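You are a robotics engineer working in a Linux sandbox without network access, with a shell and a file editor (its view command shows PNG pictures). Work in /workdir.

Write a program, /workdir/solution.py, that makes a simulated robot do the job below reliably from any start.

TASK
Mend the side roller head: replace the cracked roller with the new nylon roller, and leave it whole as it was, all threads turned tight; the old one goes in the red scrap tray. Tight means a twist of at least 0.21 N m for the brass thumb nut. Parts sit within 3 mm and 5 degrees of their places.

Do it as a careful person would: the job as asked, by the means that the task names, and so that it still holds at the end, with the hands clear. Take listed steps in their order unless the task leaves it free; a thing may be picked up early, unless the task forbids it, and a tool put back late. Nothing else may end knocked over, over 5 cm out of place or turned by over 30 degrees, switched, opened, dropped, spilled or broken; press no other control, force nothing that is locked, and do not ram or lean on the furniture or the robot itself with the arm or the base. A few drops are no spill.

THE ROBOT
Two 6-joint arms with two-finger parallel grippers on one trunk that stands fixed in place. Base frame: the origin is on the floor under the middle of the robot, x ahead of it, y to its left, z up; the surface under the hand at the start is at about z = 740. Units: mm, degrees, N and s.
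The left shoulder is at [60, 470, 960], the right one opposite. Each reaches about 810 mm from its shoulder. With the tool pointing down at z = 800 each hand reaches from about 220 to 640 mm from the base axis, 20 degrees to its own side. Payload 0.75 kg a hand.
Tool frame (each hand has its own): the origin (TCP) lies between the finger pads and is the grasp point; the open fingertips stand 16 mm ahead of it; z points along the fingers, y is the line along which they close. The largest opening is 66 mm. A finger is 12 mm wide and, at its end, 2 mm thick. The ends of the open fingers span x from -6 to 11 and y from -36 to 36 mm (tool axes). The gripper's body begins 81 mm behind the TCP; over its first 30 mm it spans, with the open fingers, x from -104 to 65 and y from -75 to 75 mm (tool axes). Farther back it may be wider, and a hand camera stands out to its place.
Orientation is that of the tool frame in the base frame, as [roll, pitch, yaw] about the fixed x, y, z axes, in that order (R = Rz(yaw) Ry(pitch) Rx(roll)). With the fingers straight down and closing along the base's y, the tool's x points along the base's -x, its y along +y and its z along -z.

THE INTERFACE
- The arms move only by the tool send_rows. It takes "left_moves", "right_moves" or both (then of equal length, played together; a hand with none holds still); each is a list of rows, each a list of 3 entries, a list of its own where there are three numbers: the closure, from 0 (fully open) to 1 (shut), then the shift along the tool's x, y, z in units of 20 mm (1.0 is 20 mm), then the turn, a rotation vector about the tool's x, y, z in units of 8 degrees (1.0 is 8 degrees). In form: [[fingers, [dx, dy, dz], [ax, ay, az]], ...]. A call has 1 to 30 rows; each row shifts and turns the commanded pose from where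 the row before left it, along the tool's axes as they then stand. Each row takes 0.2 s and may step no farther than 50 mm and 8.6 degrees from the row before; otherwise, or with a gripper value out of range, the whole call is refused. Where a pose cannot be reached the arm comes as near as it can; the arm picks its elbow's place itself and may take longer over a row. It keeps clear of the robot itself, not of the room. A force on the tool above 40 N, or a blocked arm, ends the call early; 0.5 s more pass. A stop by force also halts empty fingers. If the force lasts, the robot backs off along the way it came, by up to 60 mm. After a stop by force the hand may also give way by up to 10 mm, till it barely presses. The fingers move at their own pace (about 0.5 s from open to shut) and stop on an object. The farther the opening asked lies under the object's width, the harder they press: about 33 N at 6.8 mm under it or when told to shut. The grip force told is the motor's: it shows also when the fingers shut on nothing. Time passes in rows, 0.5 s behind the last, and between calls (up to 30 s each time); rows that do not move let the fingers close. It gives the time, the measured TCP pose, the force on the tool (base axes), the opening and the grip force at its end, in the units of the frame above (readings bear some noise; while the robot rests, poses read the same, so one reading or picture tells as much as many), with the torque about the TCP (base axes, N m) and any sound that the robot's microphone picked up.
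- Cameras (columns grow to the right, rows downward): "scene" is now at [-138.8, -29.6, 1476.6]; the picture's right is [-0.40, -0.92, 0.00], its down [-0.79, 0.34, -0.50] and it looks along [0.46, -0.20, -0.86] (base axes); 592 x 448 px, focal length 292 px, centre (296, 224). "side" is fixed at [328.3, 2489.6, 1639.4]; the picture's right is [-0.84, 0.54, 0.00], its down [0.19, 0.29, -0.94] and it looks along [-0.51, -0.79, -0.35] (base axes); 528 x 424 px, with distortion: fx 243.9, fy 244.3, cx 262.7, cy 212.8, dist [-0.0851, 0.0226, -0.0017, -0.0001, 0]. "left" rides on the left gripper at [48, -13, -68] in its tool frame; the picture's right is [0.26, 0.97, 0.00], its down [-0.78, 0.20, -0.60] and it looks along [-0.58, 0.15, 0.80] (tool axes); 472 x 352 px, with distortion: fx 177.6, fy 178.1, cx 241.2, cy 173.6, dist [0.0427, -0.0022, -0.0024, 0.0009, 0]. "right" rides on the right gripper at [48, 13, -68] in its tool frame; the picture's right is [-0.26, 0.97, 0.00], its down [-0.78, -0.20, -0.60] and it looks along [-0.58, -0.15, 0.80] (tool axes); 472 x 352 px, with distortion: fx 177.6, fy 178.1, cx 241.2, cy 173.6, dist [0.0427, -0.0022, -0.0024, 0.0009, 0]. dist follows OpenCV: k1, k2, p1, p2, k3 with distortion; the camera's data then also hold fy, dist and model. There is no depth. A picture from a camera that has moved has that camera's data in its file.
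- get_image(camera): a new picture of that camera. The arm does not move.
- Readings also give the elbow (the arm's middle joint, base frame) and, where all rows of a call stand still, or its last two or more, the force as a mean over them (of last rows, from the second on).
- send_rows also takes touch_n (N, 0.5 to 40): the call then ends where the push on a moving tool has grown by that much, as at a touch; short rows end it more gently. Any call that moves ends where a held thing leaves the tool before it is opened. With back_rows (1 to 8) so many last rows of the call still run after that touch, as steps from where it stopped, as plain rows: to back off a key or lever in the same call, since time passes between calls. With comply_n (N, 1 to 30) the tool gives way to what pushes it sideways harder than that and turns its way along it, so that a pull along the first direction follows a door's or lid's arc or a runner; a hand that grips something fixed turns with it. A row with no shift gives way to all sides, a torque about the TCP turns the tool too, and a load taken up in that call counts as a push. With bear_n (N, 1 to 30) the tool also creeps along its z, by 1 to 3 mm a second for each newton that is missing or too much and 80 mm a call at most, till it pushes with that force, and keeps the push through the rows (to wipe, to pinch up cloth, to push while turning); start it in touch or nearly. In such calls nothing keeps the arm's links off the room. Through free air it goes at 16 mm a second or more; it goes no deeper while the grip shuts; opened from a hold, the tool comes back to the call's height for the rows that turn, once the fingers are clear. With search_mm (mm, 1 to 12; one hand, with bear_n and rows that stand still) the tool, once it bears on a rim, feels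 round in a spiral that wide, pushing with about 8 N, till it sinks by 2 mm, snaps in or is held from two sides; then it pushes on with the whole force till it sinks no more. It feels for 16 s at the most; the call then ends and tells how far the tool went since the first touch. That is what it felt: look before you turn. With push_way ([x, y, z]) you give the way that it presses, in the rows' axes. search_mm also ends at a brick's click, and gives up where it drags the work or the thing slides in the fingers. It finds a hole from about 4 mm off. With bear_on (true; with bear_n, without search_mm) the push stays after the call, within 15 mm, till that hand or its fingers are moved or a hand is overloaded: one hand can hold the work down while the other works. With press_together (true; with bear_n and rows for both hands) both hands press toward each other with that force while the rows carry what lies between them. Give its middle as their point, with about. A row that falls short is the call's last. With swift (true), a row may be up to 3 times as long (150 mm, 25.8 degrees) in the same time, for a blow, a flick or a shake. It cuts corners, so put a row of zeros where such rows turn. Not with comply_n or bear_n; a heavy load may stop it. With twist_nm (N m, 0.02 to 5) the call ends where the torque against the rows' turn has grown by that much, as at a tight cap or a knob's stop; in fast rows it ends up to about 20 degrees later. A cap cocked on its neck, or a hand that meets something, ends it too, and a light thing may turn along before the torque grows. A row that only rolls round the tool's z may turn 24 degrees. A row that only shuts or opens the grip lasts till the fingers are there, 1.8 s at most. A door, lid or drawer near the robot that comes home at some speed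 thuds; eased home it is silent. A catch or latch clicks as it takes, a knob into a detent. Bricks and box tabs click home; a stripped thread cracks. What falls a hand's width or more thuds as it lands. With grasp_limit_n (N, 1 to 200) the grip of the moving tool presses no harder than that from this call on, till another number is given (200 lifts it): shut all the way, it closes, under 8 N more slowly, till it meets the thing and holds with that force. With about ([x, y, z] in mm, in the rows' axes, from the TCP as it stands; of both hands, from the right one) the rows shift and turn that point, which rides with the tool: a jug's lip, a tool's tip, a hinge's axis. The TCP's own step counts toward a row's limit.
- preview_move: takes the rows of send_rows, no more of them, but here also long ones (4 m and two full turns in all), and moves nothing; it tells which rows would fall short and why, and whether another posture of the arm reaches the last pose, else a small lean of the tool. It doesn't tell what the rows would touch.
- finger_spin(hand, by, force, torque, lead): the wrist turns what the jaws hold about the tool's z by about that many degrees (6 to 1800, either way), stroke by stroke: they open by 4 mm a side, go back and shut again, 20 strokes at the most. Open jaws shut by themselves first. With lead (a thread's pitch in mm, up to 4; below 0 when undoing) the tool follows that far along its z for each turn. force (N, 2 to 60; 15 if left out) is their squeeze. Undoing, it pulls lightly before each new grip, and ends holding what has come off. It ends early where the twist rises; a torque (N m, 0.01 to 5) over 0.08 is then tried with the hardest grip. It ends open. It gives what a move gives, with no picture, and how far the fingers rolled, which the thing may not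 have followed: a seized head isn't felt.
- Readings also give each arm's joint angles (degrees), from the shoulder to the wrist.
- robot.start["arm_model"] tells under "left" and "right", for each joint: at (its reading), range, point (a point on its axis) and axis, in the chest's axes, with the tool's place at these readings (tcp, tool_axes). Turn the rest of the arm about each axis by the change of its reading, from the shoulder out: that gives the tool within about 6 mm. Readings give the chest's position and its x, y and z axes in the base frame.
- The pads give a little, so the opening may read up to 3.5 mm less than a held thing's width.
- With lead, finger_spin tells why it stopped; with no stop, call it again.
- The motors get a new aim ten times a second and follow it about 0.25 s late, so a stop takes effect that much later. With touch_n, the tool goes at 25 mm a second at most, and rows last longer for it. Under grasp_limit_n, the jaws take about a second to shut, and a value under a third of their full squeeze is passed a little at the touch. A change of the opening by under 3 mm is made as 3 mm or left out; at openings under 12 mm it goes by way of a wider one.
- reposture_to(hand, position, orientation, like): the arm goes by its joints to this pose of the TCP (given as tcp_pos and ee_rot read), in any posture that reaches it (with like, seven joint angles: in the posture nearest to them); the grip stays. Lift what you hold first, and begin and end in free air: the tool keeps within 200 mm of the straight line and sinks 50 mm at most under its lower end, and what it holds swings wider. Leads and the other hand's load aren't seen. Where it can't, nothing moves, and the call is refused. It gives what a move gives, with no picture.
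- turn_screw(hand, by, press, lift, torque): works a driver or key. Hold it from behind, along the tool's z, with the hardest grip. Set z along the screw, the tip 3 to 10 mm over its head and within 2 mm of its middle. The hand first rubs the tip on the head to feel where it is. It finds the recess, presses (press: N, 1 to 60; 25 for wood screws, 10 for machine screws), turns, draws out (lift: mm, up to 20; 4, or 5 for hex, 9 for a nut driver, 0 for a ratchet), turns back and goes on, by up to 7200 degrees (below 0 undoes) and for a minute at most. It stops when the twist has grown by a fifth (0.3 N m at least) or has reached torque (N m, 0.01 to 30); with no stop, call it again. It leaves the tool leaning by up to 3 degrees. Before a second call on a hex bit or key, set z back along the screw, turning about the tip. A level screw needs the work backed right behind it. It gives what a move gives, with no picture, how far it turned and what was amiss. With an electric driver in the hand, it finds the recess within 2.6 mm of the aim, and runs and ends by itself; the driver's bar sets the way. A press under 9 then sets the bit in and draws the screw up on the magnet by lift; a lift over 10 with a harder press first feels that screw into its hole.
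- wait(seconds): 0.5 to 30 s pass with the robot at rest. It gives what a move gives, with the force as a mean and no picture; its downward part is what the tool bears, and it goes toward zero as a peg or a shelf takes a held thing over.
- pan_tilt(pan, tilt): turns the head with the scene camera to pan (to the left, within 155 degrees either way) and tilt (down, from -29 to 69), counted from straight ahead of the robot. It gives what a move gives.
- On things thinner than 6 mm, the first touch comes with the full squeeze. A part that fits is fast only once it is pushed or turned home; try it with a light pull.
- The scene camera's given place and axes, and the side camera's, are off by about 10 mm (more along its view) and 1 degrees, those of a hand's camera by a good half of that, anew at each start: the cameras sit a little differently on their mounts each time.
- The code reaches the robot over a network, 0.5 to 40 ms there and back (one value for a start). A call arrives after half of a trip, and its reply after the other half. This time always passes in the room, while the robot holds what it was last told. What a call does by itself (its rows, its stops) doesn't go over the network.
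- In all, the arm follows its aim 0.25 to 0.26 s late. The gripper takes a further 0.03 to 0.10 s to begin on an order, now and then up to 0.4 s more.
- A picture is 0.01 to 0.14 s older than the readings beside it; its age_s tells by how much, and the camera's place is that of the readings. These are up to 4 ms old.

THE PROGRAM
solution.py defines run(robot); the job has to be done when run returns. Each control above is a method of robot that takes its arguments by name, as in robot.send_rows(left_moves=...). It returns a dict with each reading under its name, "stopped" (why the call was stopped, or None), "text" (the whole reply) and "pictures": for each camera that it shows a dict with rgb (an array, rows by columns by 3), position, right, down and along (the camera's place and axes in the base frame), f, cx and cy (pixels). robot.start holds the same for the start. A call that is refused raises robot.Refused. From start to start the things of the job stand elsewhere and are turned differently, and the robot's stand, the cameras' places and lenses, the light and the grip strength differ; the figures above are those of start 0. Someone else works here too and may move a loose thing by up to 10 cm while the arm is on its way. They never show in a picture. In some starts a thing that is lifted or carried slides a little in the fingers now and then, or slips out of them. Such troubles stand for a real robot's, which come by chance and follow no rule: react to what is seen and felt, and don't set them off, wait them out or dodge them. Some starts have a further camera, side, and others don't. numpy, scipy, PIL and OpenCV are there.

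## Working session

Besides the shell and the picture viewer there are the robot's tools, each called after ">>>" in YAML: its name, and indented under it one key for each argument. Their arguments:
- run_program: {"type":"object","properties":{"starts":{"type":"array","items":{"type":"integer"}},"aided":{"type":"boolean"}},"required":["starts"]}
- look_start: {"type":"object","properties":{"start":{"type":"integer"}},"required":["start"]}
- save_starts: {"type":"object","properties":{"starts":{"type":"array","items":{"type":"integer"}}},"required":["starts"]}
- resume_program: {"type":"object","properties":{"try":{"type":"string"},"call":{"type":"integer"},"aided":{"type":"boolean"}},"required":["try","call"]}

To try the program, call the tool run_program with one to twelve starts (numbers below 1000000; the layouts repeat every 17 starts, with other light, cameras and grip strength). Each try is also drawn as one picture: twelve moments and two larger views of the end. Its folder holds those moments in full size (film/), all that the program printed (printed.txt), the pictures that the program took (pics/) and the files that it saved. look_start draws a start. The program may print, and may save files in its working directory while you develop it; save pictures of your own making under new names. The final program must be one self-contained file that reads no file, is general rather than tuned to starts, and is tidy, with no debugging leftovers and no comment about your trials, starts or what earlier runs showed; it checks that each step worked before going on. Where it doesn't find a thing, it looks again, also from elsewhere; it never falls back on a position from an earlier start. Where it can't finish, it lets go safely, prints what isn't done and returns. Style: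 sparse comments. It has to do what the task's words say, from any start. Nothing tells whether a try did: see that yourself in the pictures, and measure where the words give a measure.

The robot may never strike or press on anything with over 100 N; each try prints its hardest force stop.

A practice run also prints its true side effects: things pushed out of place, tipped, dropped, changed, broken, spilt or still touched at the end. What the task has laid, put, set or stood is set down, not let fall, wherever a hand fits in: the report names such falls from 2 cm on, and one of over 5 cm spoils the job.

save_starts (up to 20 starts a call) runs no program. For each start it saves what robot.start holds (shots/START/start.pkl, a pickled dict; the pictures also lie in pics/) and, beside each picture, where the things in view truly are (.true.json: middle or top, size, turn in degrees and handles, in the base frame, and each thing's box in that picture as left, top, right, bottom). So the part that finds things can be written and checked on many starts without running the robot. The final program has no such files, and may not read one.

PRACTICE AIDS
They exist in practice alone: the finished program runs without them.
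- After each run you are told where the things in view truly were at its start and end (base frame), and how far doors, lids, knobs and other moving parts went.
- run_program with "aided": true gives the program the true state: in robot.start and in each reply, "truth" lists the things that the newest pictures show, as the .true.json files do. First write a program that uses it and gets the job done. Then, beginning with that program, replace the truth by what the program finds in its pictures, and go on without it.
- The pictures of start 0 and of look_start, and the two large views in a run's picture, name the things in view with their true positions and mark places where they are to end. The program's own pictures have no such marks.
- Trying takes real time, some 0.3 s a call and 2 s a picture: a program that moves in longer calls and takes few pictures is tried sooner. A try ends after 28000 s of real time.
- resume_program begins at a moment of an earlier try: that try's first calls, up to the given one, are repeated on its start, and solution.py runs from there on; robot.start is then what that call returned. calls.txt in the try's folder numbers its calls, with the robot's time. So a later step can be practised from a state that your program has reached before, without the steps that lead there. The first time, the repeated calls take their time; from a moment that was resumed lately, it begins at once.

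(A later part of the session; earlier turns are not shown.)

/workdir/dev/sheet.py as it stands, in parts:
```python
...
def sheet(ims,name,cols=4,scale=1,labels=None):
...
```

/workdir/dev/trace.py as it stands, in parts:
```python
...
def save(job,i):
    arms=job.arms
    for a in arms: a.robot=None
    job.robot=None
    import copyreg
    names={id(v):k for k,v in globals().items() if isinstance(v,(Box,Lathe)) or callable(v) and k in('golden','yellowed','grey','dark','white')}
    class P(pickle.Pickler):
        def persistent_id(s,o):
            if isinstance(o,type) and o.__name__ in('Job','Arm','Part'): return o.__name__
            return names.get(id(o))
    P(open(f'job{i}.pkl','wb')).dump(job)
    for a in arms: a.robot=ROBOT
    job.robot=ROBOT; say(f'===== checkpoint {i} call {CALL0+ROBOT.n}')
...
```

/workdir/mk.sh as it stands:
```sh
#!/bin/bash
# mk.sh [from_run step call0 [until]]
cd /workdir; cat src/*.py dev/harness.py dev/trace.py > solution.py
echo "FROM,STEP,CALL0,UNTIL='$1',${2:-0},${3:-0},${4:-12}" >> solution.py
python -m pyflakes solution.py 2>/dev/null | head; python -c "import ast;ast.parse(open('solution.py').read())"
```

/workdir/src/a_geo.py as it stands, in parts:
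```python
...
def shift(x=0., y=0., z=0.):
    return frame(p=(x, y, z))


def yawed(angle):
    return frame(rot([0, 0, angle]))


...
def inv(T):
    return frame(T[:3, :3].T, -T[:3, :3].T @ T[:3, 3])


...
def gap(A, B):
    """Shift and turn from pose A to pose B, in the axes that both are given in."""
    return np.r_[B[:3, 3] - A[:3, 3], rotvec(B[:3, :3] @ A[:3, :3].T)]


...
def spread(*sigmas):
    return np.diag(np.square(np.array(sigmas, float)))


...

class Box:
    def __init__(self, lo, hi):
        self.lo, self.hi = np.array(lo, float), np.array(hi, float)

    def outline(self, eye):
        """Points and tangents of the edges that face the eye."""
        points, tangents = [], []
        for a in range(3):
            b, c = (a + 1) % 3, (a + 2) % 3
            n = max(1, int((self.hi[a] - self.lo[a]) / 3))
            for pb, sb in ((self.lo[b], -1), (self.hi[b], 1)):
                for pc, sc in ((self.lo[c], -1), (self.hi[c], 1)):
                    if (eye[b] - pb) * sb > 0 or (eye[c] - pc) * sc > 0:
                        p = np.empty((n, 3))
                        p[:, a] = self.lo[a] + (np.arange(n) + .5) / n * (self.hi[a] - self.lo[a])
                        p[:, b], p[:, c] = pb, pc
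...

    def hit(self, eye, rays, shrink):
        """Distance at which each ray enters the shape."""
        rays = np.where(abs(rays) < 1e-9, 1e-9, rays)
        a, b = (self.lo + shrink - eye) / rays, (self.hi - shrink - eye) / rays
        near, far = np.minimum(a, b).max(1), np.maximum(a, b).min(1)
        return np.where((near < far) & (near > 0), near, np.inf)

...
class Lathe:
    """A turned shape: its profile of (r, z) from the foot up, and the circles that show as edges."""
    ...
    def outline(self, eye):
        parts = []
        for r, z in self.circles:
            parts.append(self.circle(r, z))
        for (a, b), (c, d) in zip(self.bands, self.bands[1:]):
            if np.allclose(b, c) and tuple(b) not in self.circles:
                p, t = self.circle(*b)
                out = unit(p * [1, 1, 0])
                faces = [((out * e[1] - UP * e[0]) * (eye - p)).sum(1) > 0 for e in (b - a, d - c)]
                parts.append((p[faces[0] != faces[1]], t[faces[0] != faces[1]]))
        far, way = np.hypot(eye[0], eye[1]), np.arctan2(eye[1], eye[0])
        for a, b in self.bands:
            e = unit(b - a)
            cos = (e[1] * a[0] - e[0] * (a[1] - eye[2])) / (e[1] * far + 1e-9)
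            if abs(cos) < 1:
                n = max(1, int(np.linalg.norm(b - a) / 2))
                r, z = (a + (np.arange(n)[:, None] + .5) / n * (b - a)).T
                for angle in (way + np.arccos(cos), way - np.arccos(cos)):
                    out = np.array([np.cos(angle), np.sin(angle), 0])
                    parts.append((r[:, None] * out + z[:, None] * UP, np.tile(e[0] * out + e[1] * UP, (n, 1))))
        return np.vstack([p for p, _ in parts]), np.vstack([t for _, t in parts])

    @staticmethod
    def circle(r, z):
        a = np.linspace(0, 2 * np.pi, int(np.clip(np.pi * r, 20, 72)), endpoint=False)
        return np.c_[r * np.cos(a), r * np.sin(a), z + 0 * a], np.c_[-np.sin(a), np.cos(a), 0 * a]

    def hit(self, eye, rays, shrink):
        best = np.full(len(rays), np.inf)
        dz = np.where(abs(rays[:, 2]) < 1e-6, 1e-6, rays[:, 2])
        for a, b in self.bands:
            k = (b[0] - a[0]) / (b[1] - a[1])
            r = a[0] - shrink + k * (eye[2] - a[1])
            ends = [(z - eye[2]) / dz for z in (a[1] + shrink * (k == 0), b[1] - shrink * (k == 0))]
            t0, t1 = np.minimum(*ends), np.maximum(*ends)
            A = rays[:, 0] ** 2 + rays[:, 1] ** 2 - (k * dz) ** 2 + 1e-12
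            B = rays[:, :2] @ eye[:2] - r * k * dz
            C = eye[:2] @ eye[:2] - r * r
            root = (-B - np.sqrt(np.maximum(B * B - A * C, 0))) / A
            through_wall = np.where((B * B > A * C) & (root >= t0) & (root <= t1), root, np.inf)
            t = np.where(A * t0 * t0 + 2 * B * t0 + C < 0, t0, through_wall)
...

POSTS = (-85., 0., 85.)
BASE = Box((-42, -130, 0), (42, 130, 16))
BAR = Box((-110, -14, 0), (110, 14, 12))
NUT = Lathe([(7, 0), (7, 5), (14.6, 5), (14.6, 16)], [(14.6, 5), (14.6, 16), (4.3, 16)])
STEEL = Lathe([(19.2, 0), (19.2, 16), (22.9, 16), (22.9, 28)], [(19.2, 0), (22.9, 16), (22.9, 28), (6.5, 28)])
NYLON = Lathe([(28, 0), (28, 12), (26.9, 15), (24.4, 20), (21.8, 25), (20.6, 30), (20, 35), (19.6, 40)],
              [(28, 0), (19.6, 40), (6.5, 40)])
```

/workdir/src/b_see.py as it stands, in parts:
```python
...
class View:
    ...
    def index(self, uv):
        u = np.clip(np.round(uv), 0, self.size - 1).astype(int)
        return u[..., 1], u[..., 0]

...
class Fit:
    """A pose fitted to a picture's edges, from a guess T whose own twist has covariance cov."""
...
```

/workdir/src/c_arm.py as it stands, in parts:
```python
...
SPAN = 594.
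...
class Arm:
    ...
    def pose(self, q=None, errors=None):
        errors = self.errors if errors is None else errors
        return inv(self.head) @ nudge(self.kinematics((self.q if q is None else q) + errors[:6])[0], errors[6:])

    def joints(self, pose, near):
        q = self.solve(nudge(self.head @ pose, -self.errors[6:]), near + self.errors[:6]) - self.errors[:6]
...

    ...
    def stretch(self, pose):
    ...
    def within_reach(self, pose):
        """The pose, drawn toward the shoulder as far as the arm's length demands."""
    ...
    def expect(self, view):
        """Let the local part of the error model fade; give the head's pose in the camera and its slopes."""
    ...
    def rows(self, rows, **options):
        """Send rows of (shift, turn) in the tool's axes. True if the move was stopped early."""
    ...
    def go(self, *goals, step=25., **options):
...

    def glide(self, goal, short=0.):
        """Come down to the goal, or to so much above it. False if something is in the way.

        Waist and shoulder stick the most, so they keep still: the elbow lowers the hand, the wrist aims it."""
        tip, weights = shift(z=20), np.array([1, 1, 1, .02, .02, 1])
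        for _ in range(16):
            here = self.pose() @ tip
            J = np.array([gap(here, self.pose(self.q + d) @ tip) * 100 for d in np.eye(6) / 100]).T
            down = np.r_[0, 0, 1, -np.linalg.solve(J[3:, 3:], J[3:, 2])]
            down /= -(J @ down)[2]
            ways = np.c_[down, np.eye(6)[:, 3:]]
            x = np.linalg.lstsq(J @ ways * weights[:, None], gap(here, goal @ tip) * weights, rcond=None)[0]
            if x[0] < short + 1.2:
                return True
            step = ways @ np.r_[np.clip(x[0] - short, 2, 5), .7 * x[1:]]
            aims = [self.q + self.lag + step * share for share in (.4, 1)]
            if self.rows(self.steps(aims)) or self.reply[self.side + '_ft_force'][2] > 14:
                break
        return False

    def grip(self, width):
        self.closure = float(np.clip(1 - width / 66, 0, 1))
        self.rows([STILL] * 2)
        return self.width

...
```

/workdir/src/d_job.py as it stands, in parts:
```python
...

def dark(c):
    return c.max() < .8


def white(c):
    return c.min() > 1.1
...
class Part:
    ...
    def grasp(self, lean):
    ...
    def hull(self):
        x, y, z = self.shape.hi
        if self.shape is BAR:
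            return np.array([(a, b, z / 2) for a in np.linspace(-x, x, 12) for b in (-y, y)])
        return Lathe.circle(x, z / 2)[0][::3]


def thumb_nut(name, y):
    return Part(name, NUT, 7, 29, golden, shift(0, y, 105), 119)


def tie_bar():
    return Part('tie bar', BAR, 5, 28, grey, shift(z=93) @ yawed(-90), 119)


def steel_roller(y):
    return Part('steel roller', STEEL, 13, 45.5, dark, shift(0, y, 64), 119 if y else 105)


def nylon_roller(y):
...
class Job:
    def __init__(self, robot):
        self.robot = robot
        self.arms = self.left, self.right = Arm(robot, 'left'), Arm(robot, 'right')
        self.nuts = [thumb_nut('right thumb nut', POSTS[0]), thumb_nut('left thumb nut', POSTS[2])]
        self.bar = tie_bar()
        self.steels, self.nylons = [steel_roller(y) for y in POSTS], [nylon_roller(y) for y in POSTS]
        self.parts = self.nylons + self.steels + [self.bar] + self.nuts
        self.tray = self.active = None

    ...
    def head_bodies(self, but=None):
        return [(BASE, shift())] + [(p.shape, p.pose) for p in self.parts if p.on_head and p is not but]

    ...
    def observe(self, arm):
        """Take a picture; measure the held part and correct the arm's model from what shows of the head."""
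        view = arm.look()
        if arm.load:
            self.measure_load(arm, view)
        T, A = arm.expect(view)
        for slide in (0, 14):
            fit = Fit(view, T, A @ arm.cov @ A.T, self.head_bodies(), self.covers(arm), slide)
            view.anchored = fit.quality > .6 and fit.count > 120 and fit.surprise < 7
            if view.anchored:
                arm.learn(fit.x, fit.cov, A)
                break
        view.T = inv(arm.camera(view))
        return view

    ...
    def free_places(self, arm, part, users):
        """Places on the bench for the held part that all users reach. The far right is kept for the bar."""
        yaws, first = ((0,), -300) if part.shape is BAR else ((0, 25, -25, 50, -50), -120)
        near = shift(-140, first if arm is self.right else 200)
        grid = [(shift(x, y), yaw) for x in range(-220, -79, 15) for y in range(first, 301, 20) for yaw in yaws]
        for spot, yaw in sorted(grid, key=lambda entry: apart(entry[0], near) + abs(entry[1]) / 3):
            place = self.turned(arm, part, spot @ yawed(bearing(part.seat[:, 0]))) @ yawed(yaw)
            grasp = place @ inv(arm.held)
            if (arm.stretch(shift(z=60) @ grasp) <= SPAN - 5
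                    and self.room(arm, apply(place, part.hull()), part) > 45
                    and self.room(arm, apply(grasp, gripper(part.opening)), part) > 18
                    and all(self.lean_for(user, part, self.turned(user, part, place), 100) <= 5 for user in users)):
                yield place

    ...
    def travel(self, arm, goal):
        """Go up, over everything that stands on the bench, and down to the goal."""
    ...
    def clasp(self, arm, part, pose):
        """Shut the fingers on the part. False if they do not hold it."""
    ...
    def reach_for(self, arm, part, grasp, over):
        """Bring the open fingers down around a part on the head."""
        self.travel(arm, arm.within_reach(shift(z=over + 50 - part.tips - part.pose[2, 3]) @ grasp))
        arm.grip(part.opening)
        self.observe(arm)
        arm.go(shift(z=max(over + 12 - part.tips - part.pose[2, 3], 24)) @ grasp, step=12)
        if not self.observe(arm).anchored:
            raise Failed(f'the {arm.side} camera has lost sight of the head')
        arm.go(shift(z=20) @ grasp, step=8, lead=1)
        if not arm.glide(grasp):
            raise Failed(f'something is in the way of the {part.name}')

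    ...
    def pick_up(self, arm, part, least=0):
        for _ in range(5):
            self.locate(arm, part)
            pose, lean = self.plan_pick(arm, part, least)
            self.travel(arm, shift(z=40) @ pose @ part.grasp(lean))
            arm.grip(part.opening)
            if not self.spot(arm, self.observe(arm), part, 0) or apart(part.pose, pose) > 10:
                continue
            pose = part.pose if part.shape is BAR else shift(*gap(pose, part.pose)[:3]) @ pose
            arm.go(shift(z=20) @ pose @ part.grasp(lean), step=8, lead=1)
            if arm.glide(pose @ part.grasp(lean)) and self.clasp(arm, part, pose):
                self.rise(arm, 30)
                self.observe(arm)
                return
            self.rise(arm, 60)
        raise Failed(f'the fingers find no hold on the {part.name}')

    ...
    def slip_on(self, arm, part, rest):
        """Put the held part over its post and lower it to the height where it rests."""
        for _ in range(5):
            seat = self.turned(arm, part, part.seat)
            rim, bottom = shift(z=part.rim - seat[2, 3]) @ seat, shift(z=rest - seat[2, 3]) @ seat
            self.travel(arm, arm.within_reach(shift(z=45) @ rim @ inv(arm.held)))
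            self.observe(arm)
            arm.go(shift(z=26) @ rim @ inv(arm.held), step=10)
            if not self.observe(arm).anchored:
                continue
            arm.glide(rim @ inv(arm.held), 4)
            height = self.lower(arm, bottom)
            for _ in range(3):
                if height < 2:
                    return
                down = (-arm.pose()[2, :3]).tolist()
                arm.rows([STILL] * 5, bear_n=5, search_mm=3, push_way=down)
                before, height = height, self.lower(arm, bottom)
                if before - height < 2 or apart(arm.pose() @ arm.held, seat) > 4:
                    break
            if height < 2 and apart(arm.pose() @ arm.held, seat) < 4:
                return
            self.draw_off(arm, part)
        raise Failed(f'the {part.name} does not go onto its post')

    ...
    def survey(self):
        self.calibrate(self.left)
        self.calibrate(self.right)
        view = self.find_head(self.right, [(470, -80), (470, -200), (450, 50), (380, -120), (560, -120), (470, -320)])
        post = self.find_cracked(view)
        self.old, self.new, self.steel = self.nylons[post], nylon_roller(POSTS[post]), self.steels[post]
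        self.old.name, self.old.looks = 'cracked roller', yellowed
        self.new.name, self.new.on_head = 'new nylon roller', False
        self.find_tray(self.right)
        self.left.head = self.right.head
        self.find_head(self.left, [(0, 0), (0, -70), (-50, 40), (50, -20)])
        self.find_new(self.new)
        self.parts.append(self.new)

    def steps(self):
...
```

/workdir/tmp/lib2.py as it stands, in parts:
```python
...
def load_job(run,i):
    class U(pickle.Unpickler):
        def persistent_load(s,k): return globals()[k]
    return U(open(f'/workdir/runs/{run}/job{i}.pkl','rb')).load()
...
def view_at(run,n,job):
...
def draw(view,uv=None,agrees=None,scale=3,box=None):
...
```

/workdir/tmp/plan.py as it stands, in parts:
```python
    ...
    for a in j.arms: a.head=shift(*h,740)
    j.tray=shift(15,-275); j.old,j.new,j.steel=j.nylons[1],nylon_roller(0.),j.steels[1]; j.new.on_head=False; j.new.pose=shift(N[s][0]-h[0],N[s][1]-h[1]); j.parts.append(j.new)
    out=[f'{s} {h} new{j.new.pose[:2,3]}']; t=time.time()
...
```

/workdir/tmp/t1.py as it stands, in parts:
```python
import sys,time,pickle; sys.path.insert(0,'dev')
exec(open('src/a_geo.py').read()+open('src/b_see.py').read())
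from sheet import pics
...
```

View /workdir/tmp/sheet.png

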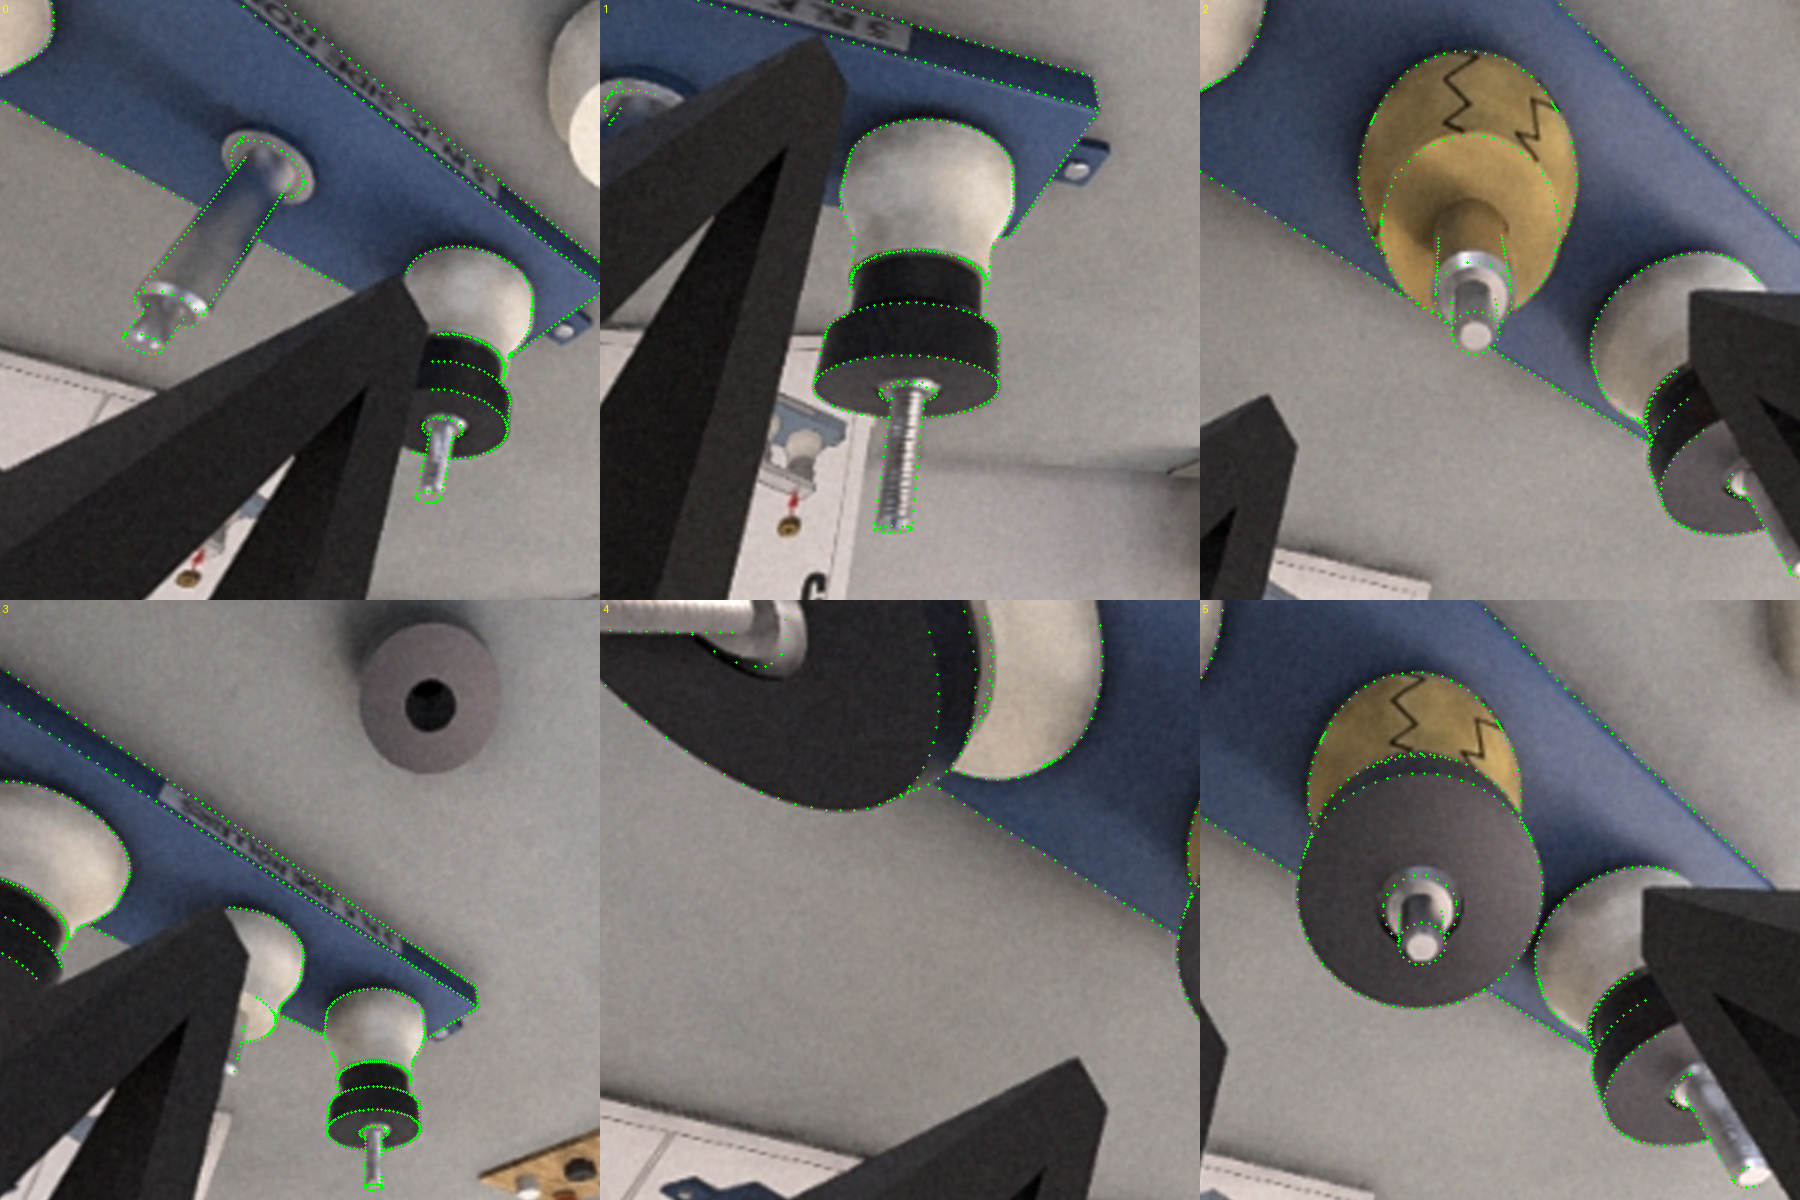

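```bash
cd /workdir; python - <<'E'
s=open('src/a_geo.py').read()
s=s.replace('''class Box:
    def __init__(self, lo, hi):
        self.lo, self.hi = np.array(lo, float), np.array(hi, float)

    def outline(self, eye):
        """Points and tangents of the edges that face the eye."""
        points, tangents = [], []
''','''def circle(r, z):
    a = np.linspace(0, 2 * np.pi, int(np.clip(np.pi * r, 20, 72)), endpoint=False)
    return np.c_[r * np.cos(a), r * np.sin(a), z + 0 * a], np.c_[-np.sin(a), np.cos(a), 0 * a]


class Box:
    def __init__(self, lo, hi, holes=()):
        self.lo, self.hi, self.holes = np.array(lo, float), np.array(hi, float), holes

    def outline(self, eye):
        """Points and tangents of the edges that face the eye."""
        points, tangents = [], []
        for x, r in self.holes:
            p, t = circle(r, self.hi[2])
            points.append(p + [x, 0, 0])
            tangents.append(t)
''')
a=s.index("    @staticmethod\n    def circle"); b=s.index("    def hit(self, eye, rays, shrink):\n        best")
s=s[:a]+s[b:]
s=s.replace('''        parts = []
        for r, z in self.circles:
            parts.append(self.circle(r, z))
''','''        parts = [circle(r, z) for r, z in self.circles]
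''').replace("self.circle(*b)","circle(*b)")
s=s.replace("BAR = Box((-110, -14, 0), (110, 14, 12))","BAR = Box((-110, -14, 0), (110, 14, 12), [(x, 4.5) for x in POSTS])")
s=s.replace("(6.5, 28)","(8, 28)").replace("(6.5, 40)","(8, 40)")
s=s.replace("POSTS = (-85., 0., 85.)\n","POSTS = {-85: 119, 0: 105, 85: 119}\n")
s=s.rstrip()+'''
AXLES = [(Lathe([(14, 16), (14, 24), (7.5, 24), (7.5, 91.5), (6, 93), (4, 93), (4, top - 1.2), (2.8, top)],
                [(14, 24), (2.8, top)]), shift(0, y)) for y, top in POSTS.items()]
'''
open('src/a_geo.py','w').write(s)

s=open('src/d_job.py').read()
s=s.replace("Lathe.circle(","circle(").replace("119 if y else 105","POSTS[y]").replace("shift(0, y, 105), 119)","shift(0, y, 105), POSTS[y])").replace("yawed(-90), 119)","yawed(-90), max(POSTS.values()))")
s=s.replace("thumb_nut('right thumb nut', POSTS[0]), thumb_nut('left thumb nut', POSTS[2])","thumb_nut('right thumb nut', min(POSTS)), thumb_nut('left thumb nut', max(POSTS))").replace("nylon_roller(POSTS[post])","nylon_roller(list(POSTS)[post])")
s=s.replace("return [(BASE, shift())] + [(p.shape","return [(BASE, shift())] + AXLES + [(p.shape")
s=s.replace("fit.count > 120 and","fit.count > (120 if slide else 60) and")
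s=s.replace('''def dark(c):
    return c.max() < .8


''','').replace("45.5, dark,","45.5, grey,")
s=s.replace('''        arm.go(shift(z=20) @ grasp, step=8, lead=1)
        if not arm.glide(grasp):''','''        arm.go(arm.above(grasp, 20), step=8, lead=1)
        if not arm.glide(grasp):''')
s=s.replace('''            arm.go(shift(z=20) @ pose @ part.grasp(lean), step=8, lead=1)
            if arm.glide(pose @ part.grasp(lean)) and self.clasp(arm, part, pose):''','''            arm.go(shift(z=20) @ pose @ part.grasp(lean), step=8, lead=1)
            if not arm.go(pose @ part.grasp(lean), step=5, lead=1, touch_n=12) and self.clasp(arm, part, pose):''')
s=s.replace('''            self.travel(arm, arm.within_reach(shift(z=45) @ rim @ inv(arm.held)))
            self.observe(arm)
            arm.go(shift(z=26) @ rim @ inv(arm.held), step=10)
''','''            aside = shift(y=-2 * arm.mount[1, 3] * (part.shape is BAR))
            self.travel(arm, arm.within_reach(shift(z=45) @ rim @ inv(arm.held) @ aside))
            self.observe(arm)
            arm.go(arm.above(rim @ inv(arm.held), 26), step=10)
''')
s=s.replace("near = shift(-140, first if","near = shift(-130, first if").replace("if (arm.stretch(shift(z=60) @ grasp) <= SPAN - 5","if (265 < arm.stretch(shift(z=60) @ grasp) <= SPAN - 5")
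open('src/d_job.py','w').write(s)

s=open('src/c_arm.py').read()
a=s.index("    def glide("); b=s.index("    def grip(")
s=s[:a]+'''    def tip(self):
        return self.held if self.load else shift(z=16)

    def fine_rates(self, q):
        """Elbow and wrist rates for a unit shift of the tip along x, y and z and a unit turn about the vertical."""
        here = self.pose(q) @ self.tip()
        J = np.array([gap(here, self.pose(q + d) @ self.tip()) * 100 for d in np.eye(6)[2:] / 100]).T
        return np.vstack([np.zeros((2, 4)), np.linalg.inv(J[[0, 1, 2, 5]])])

    def above(self, goal, height):
        """The pose from which a glide ends at the goal with the tool as it should stand."""
        q = self.joints(goal, self.q)
        for _ in range(4):
            q = q + self.fine_rates(q)[:, 2] * height / 4
        return self.pose(q)

    def glide(self, goal, short=0.):
        """Come down to the goal, or to so much above it. False if something is in the way.

        Waist and shoulder stick the most, so they keep still: the elbow lowers the hand, the wrist aims it."""
        for _ in range(16):
            x, y, z, _, _, yaw = gap(self.pose() @ self.tip(), goal @ self.tip())
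            if -z < short + 1.2:
                return True
            step = self.fine_rates(self.q) @ [.7 * x, .7 * y, np.clip(z + short, -5, -2), .7 * yaw]
            aims = [self.q + self.lag + step * share for share in (.4, 1)]
            if self.rows(self.steps(aims)) or self.reply[self.side + '_ft_force'][2] > 14:
                break
        return False

'''+s[b:]
open('src/c_arm.py','w').write(s)
E
sed -i "s/'golden','yellowed','grey','dark','white'/'golden','yellowed','grey','white'/" dev/trace.py
sed -i "s/def persistent_load(s,k): return globals()\[k\]/def persistent_load(s,k): return globals()[k.replace('dark','grey')]/" dev/trace.py tmp/lib2.py
sed -i "s/nylon_roller(0.)/nylon_roller(0)/" tmp/plan.py
cat > tmp/hole.py <<'E'
exec(open('/workdir/tmp/lib2.py').read())
run='019_start0'; ims=[]
for n,i in ((81,4),(83,4)):
    j=load_job(run,i); arm,v=view_at(run,n,j)
    for r in (4,4.25,4.5,4.75,5):
        S2=Box(BAR.lo,BAR.hi,[(x,r) for x in POSTS])
        f=Fit(v,inv(arm.mount)@inv(j.bar.grasp(7)),spread(3,1,3,2,5,.5),[(S2,shift())],slide=10,reaches=(6,4,3,2,2,2)); print(n,r,round(f.quality,2),f.x,np.sqrt(np.diag(f.cov)))
        if r==4.5: ims.append(draw(v,f.uv,f.agrees,3,(130,100,330,300)))
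for n,i in ((131,7),(112,6),(192,9),(72,4)):
    j=load_job(run,i); arm,v=view_at(run,n,j); T,A=arm.expect(v); t=time.time()
    f=Fit(v,T,A@arm.cov@A.T*4,j.head_bodies()); print(f.quality,f.count,time.time()-t); ims.append(draw(v,f.uv,f.agrees,3,(130,50,330,250) if n!=131 else (40,60,240,260)))
sheet(ims,'tmp/sheet.png',3)
E
python tmp/hole.py; python tmp/plan.py | cut -c1-150
```

```text
81 4 0.86 [ 0.7  -0.12  0.95 -0.07 -2.83 -0.43] [0.41 0.23 0.36 1.23 0.18 0.08]
81 4.25 0.89 [ 0.48 -0.1   0.97  0.03 -2.89 -0.43] [0.42 0.22 0.35 1.19 0.18 0.08]
81 4.5 0.98 [ 0.3  -0.12  1.09  0.02 -3.01 -0.46] [0.37 0.22 0.31 1.15 0.16 0.07]
81 4.75 0.99 [-0.02 -0.07  0.93  0.24 -2.98 -0.45] [0.34 0.21 0.3  1.14 0.15 0.07]
81 5 0.89 [-0.33 -0.07  0.9   0.19 -3.   -0.45] [0.37 0.22 0.31 1.22 0.16 0.07]
83 4 0.85 [ 0.54 -0.08  0.81 -0.09 -2.79 -0.43] [0.39 0.23 0.32 1.23 0.16 0.08]
83 4.25 0.84 [ 0.22 -0.05  0.69  0.07 -2.8  -0.44] [0.4  0.23 0.34 1.21 0.17 0.08]
83 4.5 0.95 [ 0.01 -0.05  0.77  0.02 -2.88 -0.44] [0.38 0.22 0.33 1.17 0.17 0.08]
83 4.75 0.94 [-0.27 -0.    0.66  0.24 -2.87 -0.44] [0.36 0.22 0.33 1.15 0.17 0.08]
83 5 0.85 [-0.56 -0.    0.65  0.24 -2.91 -0.45] [0.39 0.23 0.34 1.22 0.18 0.08]
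0.7051482059282371 641 0.0826425552368164
0.7259380097879282 613 0.10183525085449219
0.8360957642725598 543 0.10346317291259766
0.916015625 512 0.10429143905639648
0 (450, -20) new[-106.   72.] l0[-130.  200.] r0[-130. -120.] r7[-130. -300.] r5[-145.  -20.] | picks 6>12 5>5 8>8 0>0 0>0 0.2s
1 (450, -70) new[126. 231.] PASS l4[-145.  140.] l7[-100.  220.] r0[-130. -120.] r0[-130. -300.] r0[-160.  -40.] | picks 0>2 0>0 0>0 0>0 7>7 0.5s
2 (500, -120) new[-97. 165.] r12[-130. -120.] r0[-175.  -60.] r0[-130. -300.] r0[-145.   20.] | picks 0>10 0>0 0>0 0>0 12>16 0.3s
3 (450, -70) new[-164.  103.] l7[-130.  200.] r0[-130. -120.] r0[-130. -300.] r0[-160.  -40.] | picks 0>0 0>0 0>0 0>0 7>7 0.2s
4 (450, -20) new[ 21. 311.] PASS l0[-160.  100.] l0[-130.  200.] r0[-130. -120.] r7[-130. -300.] r5[-145.  -20.] | picks 6>6 5>5 8>8 0>0 0>0 0.9s
5 (450, -170) new[-112.  238.] r0[-145. -120.] r0[-130.  -40.] r0[-130. -300.] r0[-160.   40.] | picks 0>6 0>0 0>0 0>0 0>0 0.3s
6 (450, -70) new[167. 173.] PASS l22[-145.  140.] l7[-100.  220.] r0[-130. -120.] r0[-130. -300.] r0[-160.  -40.] | picks 0>2 0>0 0>0 0>0 7>7 0.4s
7 (500, -70) new[-122.  123.] l16[-130.  220.] r0[-130. -120.] r7[-130. -300.] r5[-175.  -40.] | picks 6>6 5>5 8>8 0>0 16>16 0.1s
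8 (450, -20) new[-146.  -19.] l0[-130.  200.] r0[-130. -120.] r7[-130. -300.] r5[-130.   80.] | picks 6>6 5>5 8>8 0>0 0>0 0.3s
9 (450, -20) new[ 33. 249.] PASS l0[-160.  100.] l0[-130.  200.] r0[-130. -120.] r7[-130. -300.] r5[-145.  -20.] | picks 6>6 5>5 8>8 0>0 0>0 0.9s
10 (450, -70) new[-147.  302.] PASS l0[-145.  140.] l7[-100.  220.] r0[-130. -120.] r0[-130. -300.] r0[-160.  -40.] | picks 0>2 0>0 0>0 0>0 7>7 0.4s
11 (450, -20) new[-100.   94.] l0[-130.  200.] r0[-130. -120.] r7[-130. -300.] r5[-145.  -20.] | picks 6>12 5>5 8>8 0>0 0>0 0.2s
12 (450, -70) new[-112.  164.] l7[-115.  260.] r0[-130. -120.] r0[-130. -300.] r0[-160.  -40.] | picks 0>12 0>0 0>0 0>0 7>7 0.2s
13 (450, -70) new[-50. 184.] PASS l8[-130.  140.] l7[-115.  240.] r0[-130. -120.] r0[-130. -300.] r0[-160.  -40.] | picks 0>4 0>0 0>0 0>0 7>7 0.4s
14 (450, -70) new[-117.  223.] PASS l0[-145.  140.] l7[-100.  220.] r0[-130. -120.] r0[-130. -300.] r0[-160.  -40.] | picks 0>2 0>0 0>0 0>0 7>7 0.4s
15 (450, -70) new[ 16. 219.] PASS l0[-145.  140.] l7[-100.  220.] r0[-130. -120.] r0[-130. -300.] r0[-160.  -40.] | picks 0>2 0>0 0>0 0>0 7>7 0.4s
16 (500, -70) new[ 41. 230.] PASS l0[-190.  140.] l16[-115.  200.] r0[-130. -120.] r7[-130. -300.] r5[-175.  -40.] | picks 6>6 5>5 8>8 0>0 16>16 0.6s
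```

View /workdir/tmp/sheet.png

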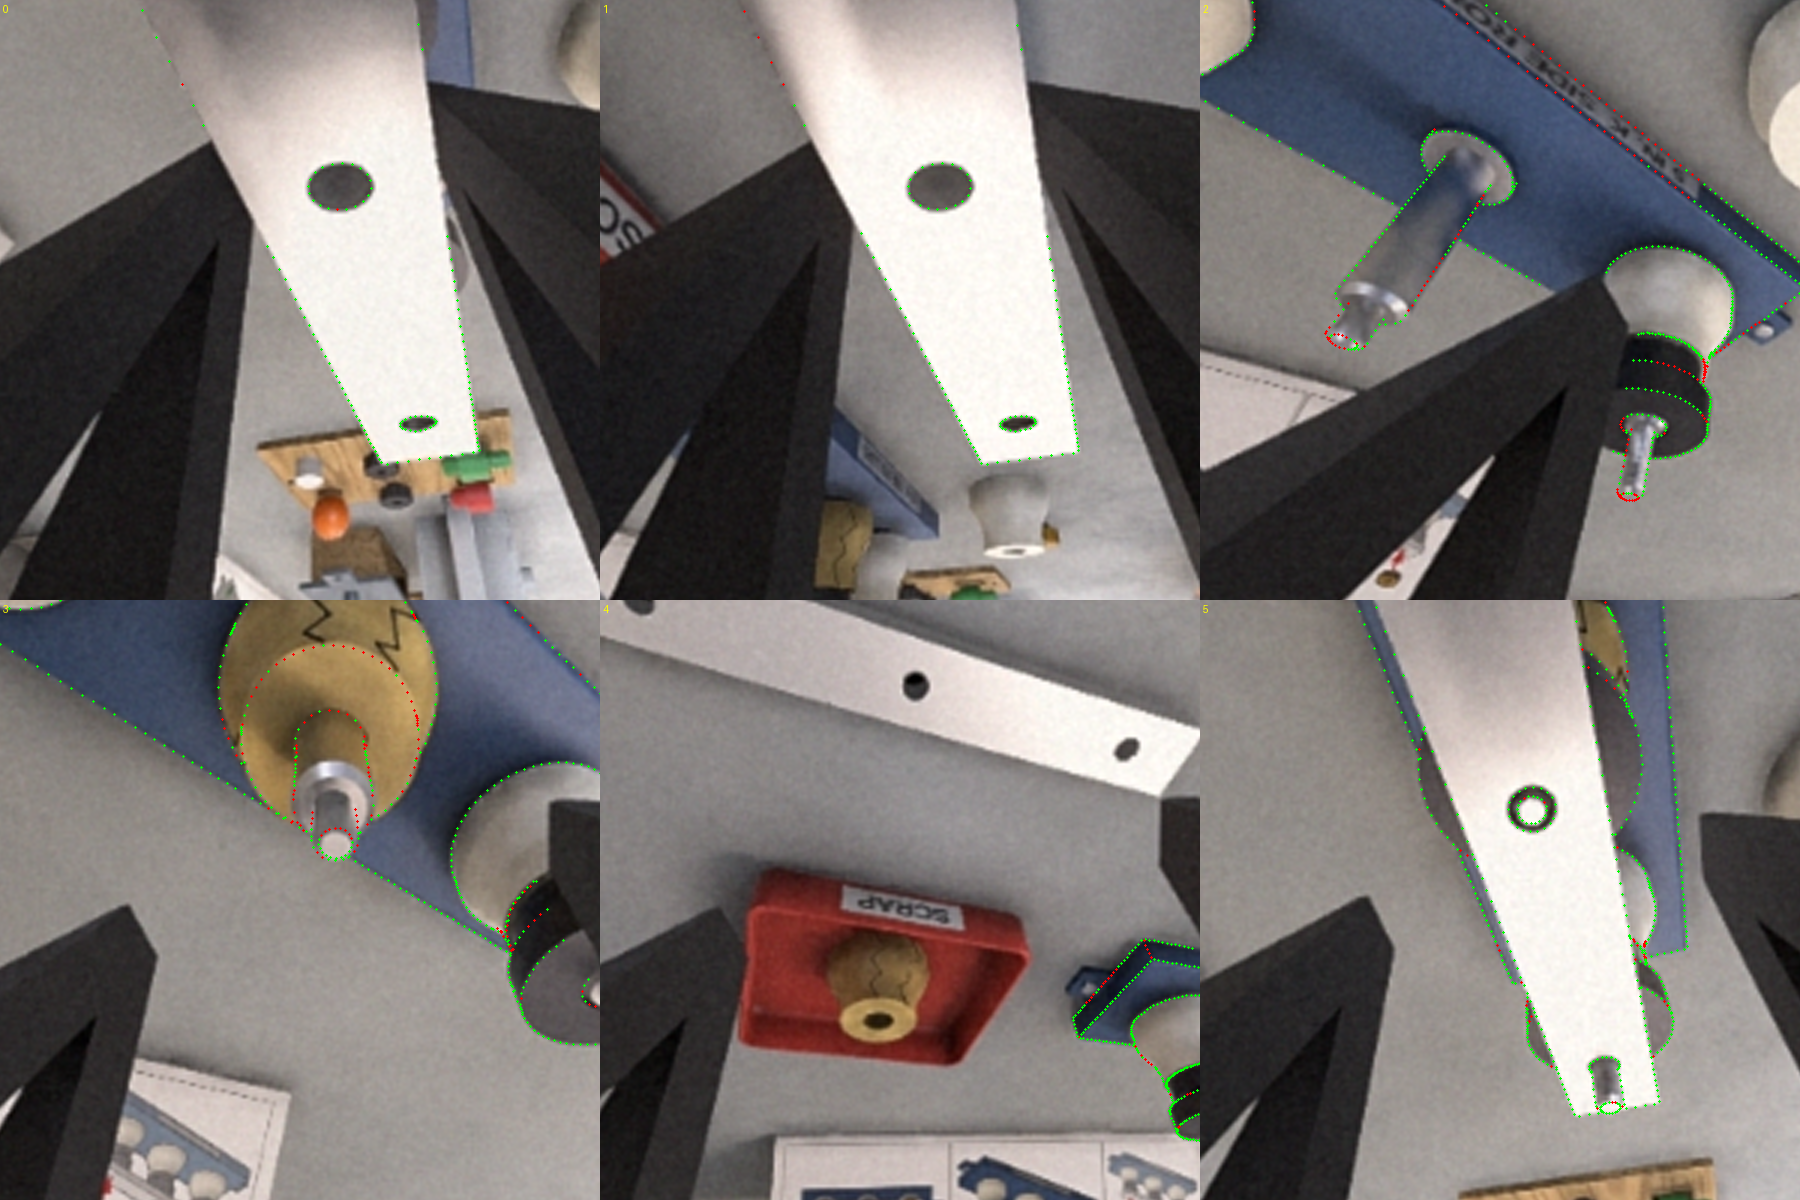

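```bash
cd /workdir; sed -i 's/\[(x, 4.5) for x in POSTS\]/[(x, 4.6) for x in POSTS]/; s/(4, top - 1.2), (2.8, top)\],/(4, top - 1.6), (2.8, top - .4)],/; s/\[(14, 24), (2.8, top)\])/[(14, 24), (2.8, top - .4)])/' src/a_geo.py; tail -3 src/a_geo.py; ./mk.sh 019_start0 9 250 12; tail -3 runs/019_start0/calls.txt | cut -c1-200
```

```text
              [(28, 0), (19.6, 40), (8, 40)])
AXLES = [(Lathe([(14, 16), (14, 24), (7.5, 24), (7.5, 91.5), (6, 93), (4, 93), (4, top - 1.6), (2.8, top - .4)],
                [(14, 24), (2.8, top - .4)]), shift(0, y)) for y, top in POSTS.items()]
264 442.6 s send_rows
265 443.8 s send_rows
266 445.6 s send_rows
```

>>> resume_program:
  try: "019_start0"
  call: 250
  aided: true

```text
start 0: the program ran to its end; ended at 652 s after 144 calls; force stops 0; side effects: none; picture: runs/020_start0/film.png
truly, at the start (base frame, mm): nylon roller middle [450.0, 65.0, 784.0], turned -90.0 degrees; steel roller middle [450.0, 65.0, 818.0], turned -90.0 degrees; nylon roller middle [344.0, 52.0, 760.0], turned 110.0 degrees; steel roller middle [450.0, -20.0, 818.0], turned -90.0 degrees; nylon roller middle [450.0, -105.0, 784.0], turned -90.0 degrees; steel roller middle [450.0, -105.0, 818.0], turned -90.0 degrees; tie bar middle [450.0, -20.0, 839.0], turned -90.0 degrees; brass thumb nut middle [450.0, 65.0, 853.0], turned -90.0 degrees; brass thumb nut middle [450.0, -105.0, 853.0], turned -90.0 degrees; cracked roller middle [450.0, -20.0, 784.0], turned -90.0 degrees; former scrap top [465.0, -295.0, 744.0], turned -90.0 degrees; red scrap tray middle [465.0, -295.0, 755.0], turned -90.0 degrees; roller leaflet middle [774.0, -105.0, 873.0], turned -80.0 degrees
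truly, at the end (base frame, mm): nylon roller middle [450.0, 65.0, 784.0], turned -90.0 degrees; steel roller middle [450.0, 65.0, 818.0], turned -90.0 degrees; nylon roller middle [450.0, -20.0, 784.0], turned 123.0 degrees; steel roller middle [450.0, -20.0, 818.0], turned -86.0 degrees; nylon roller middle [450.0, -105.0, 784.0], turned -90.0 degrees; steel roller middle [450.0, -105.0, 818.0], turned -90.0 degrees; tie bar middle [451.0, -19.0, 839.0], turned -90.0 degrees; brass thumb nut middle [450.0, 65.0, 853.0], turned 123.0 degrees; brass thumb nut middle [450.0, -105.0, 853.0], turned 165.0 degrees; cracked roller middle [461.0, -295.0, 764.0], turned -114.0 degrees; former scrap top [465.0, -295.0, 744.0], turned -90.0 degrees; red scrap tray middle [465.0, -295.0, 755.0], turned -90.0 degrees; hose spigot middle [433.0, 386.0, 765.0], turned -90.0 degrees; black thumb nut middle [510.0, 386.0, 756.0], turned 90.0 degrees; roller leaflet middle [774.0, -105.0, 873.0], turned -80.0 degrees; vent cap middle [573.0, 386.0, 757.0], turned 90.0 degrees
```

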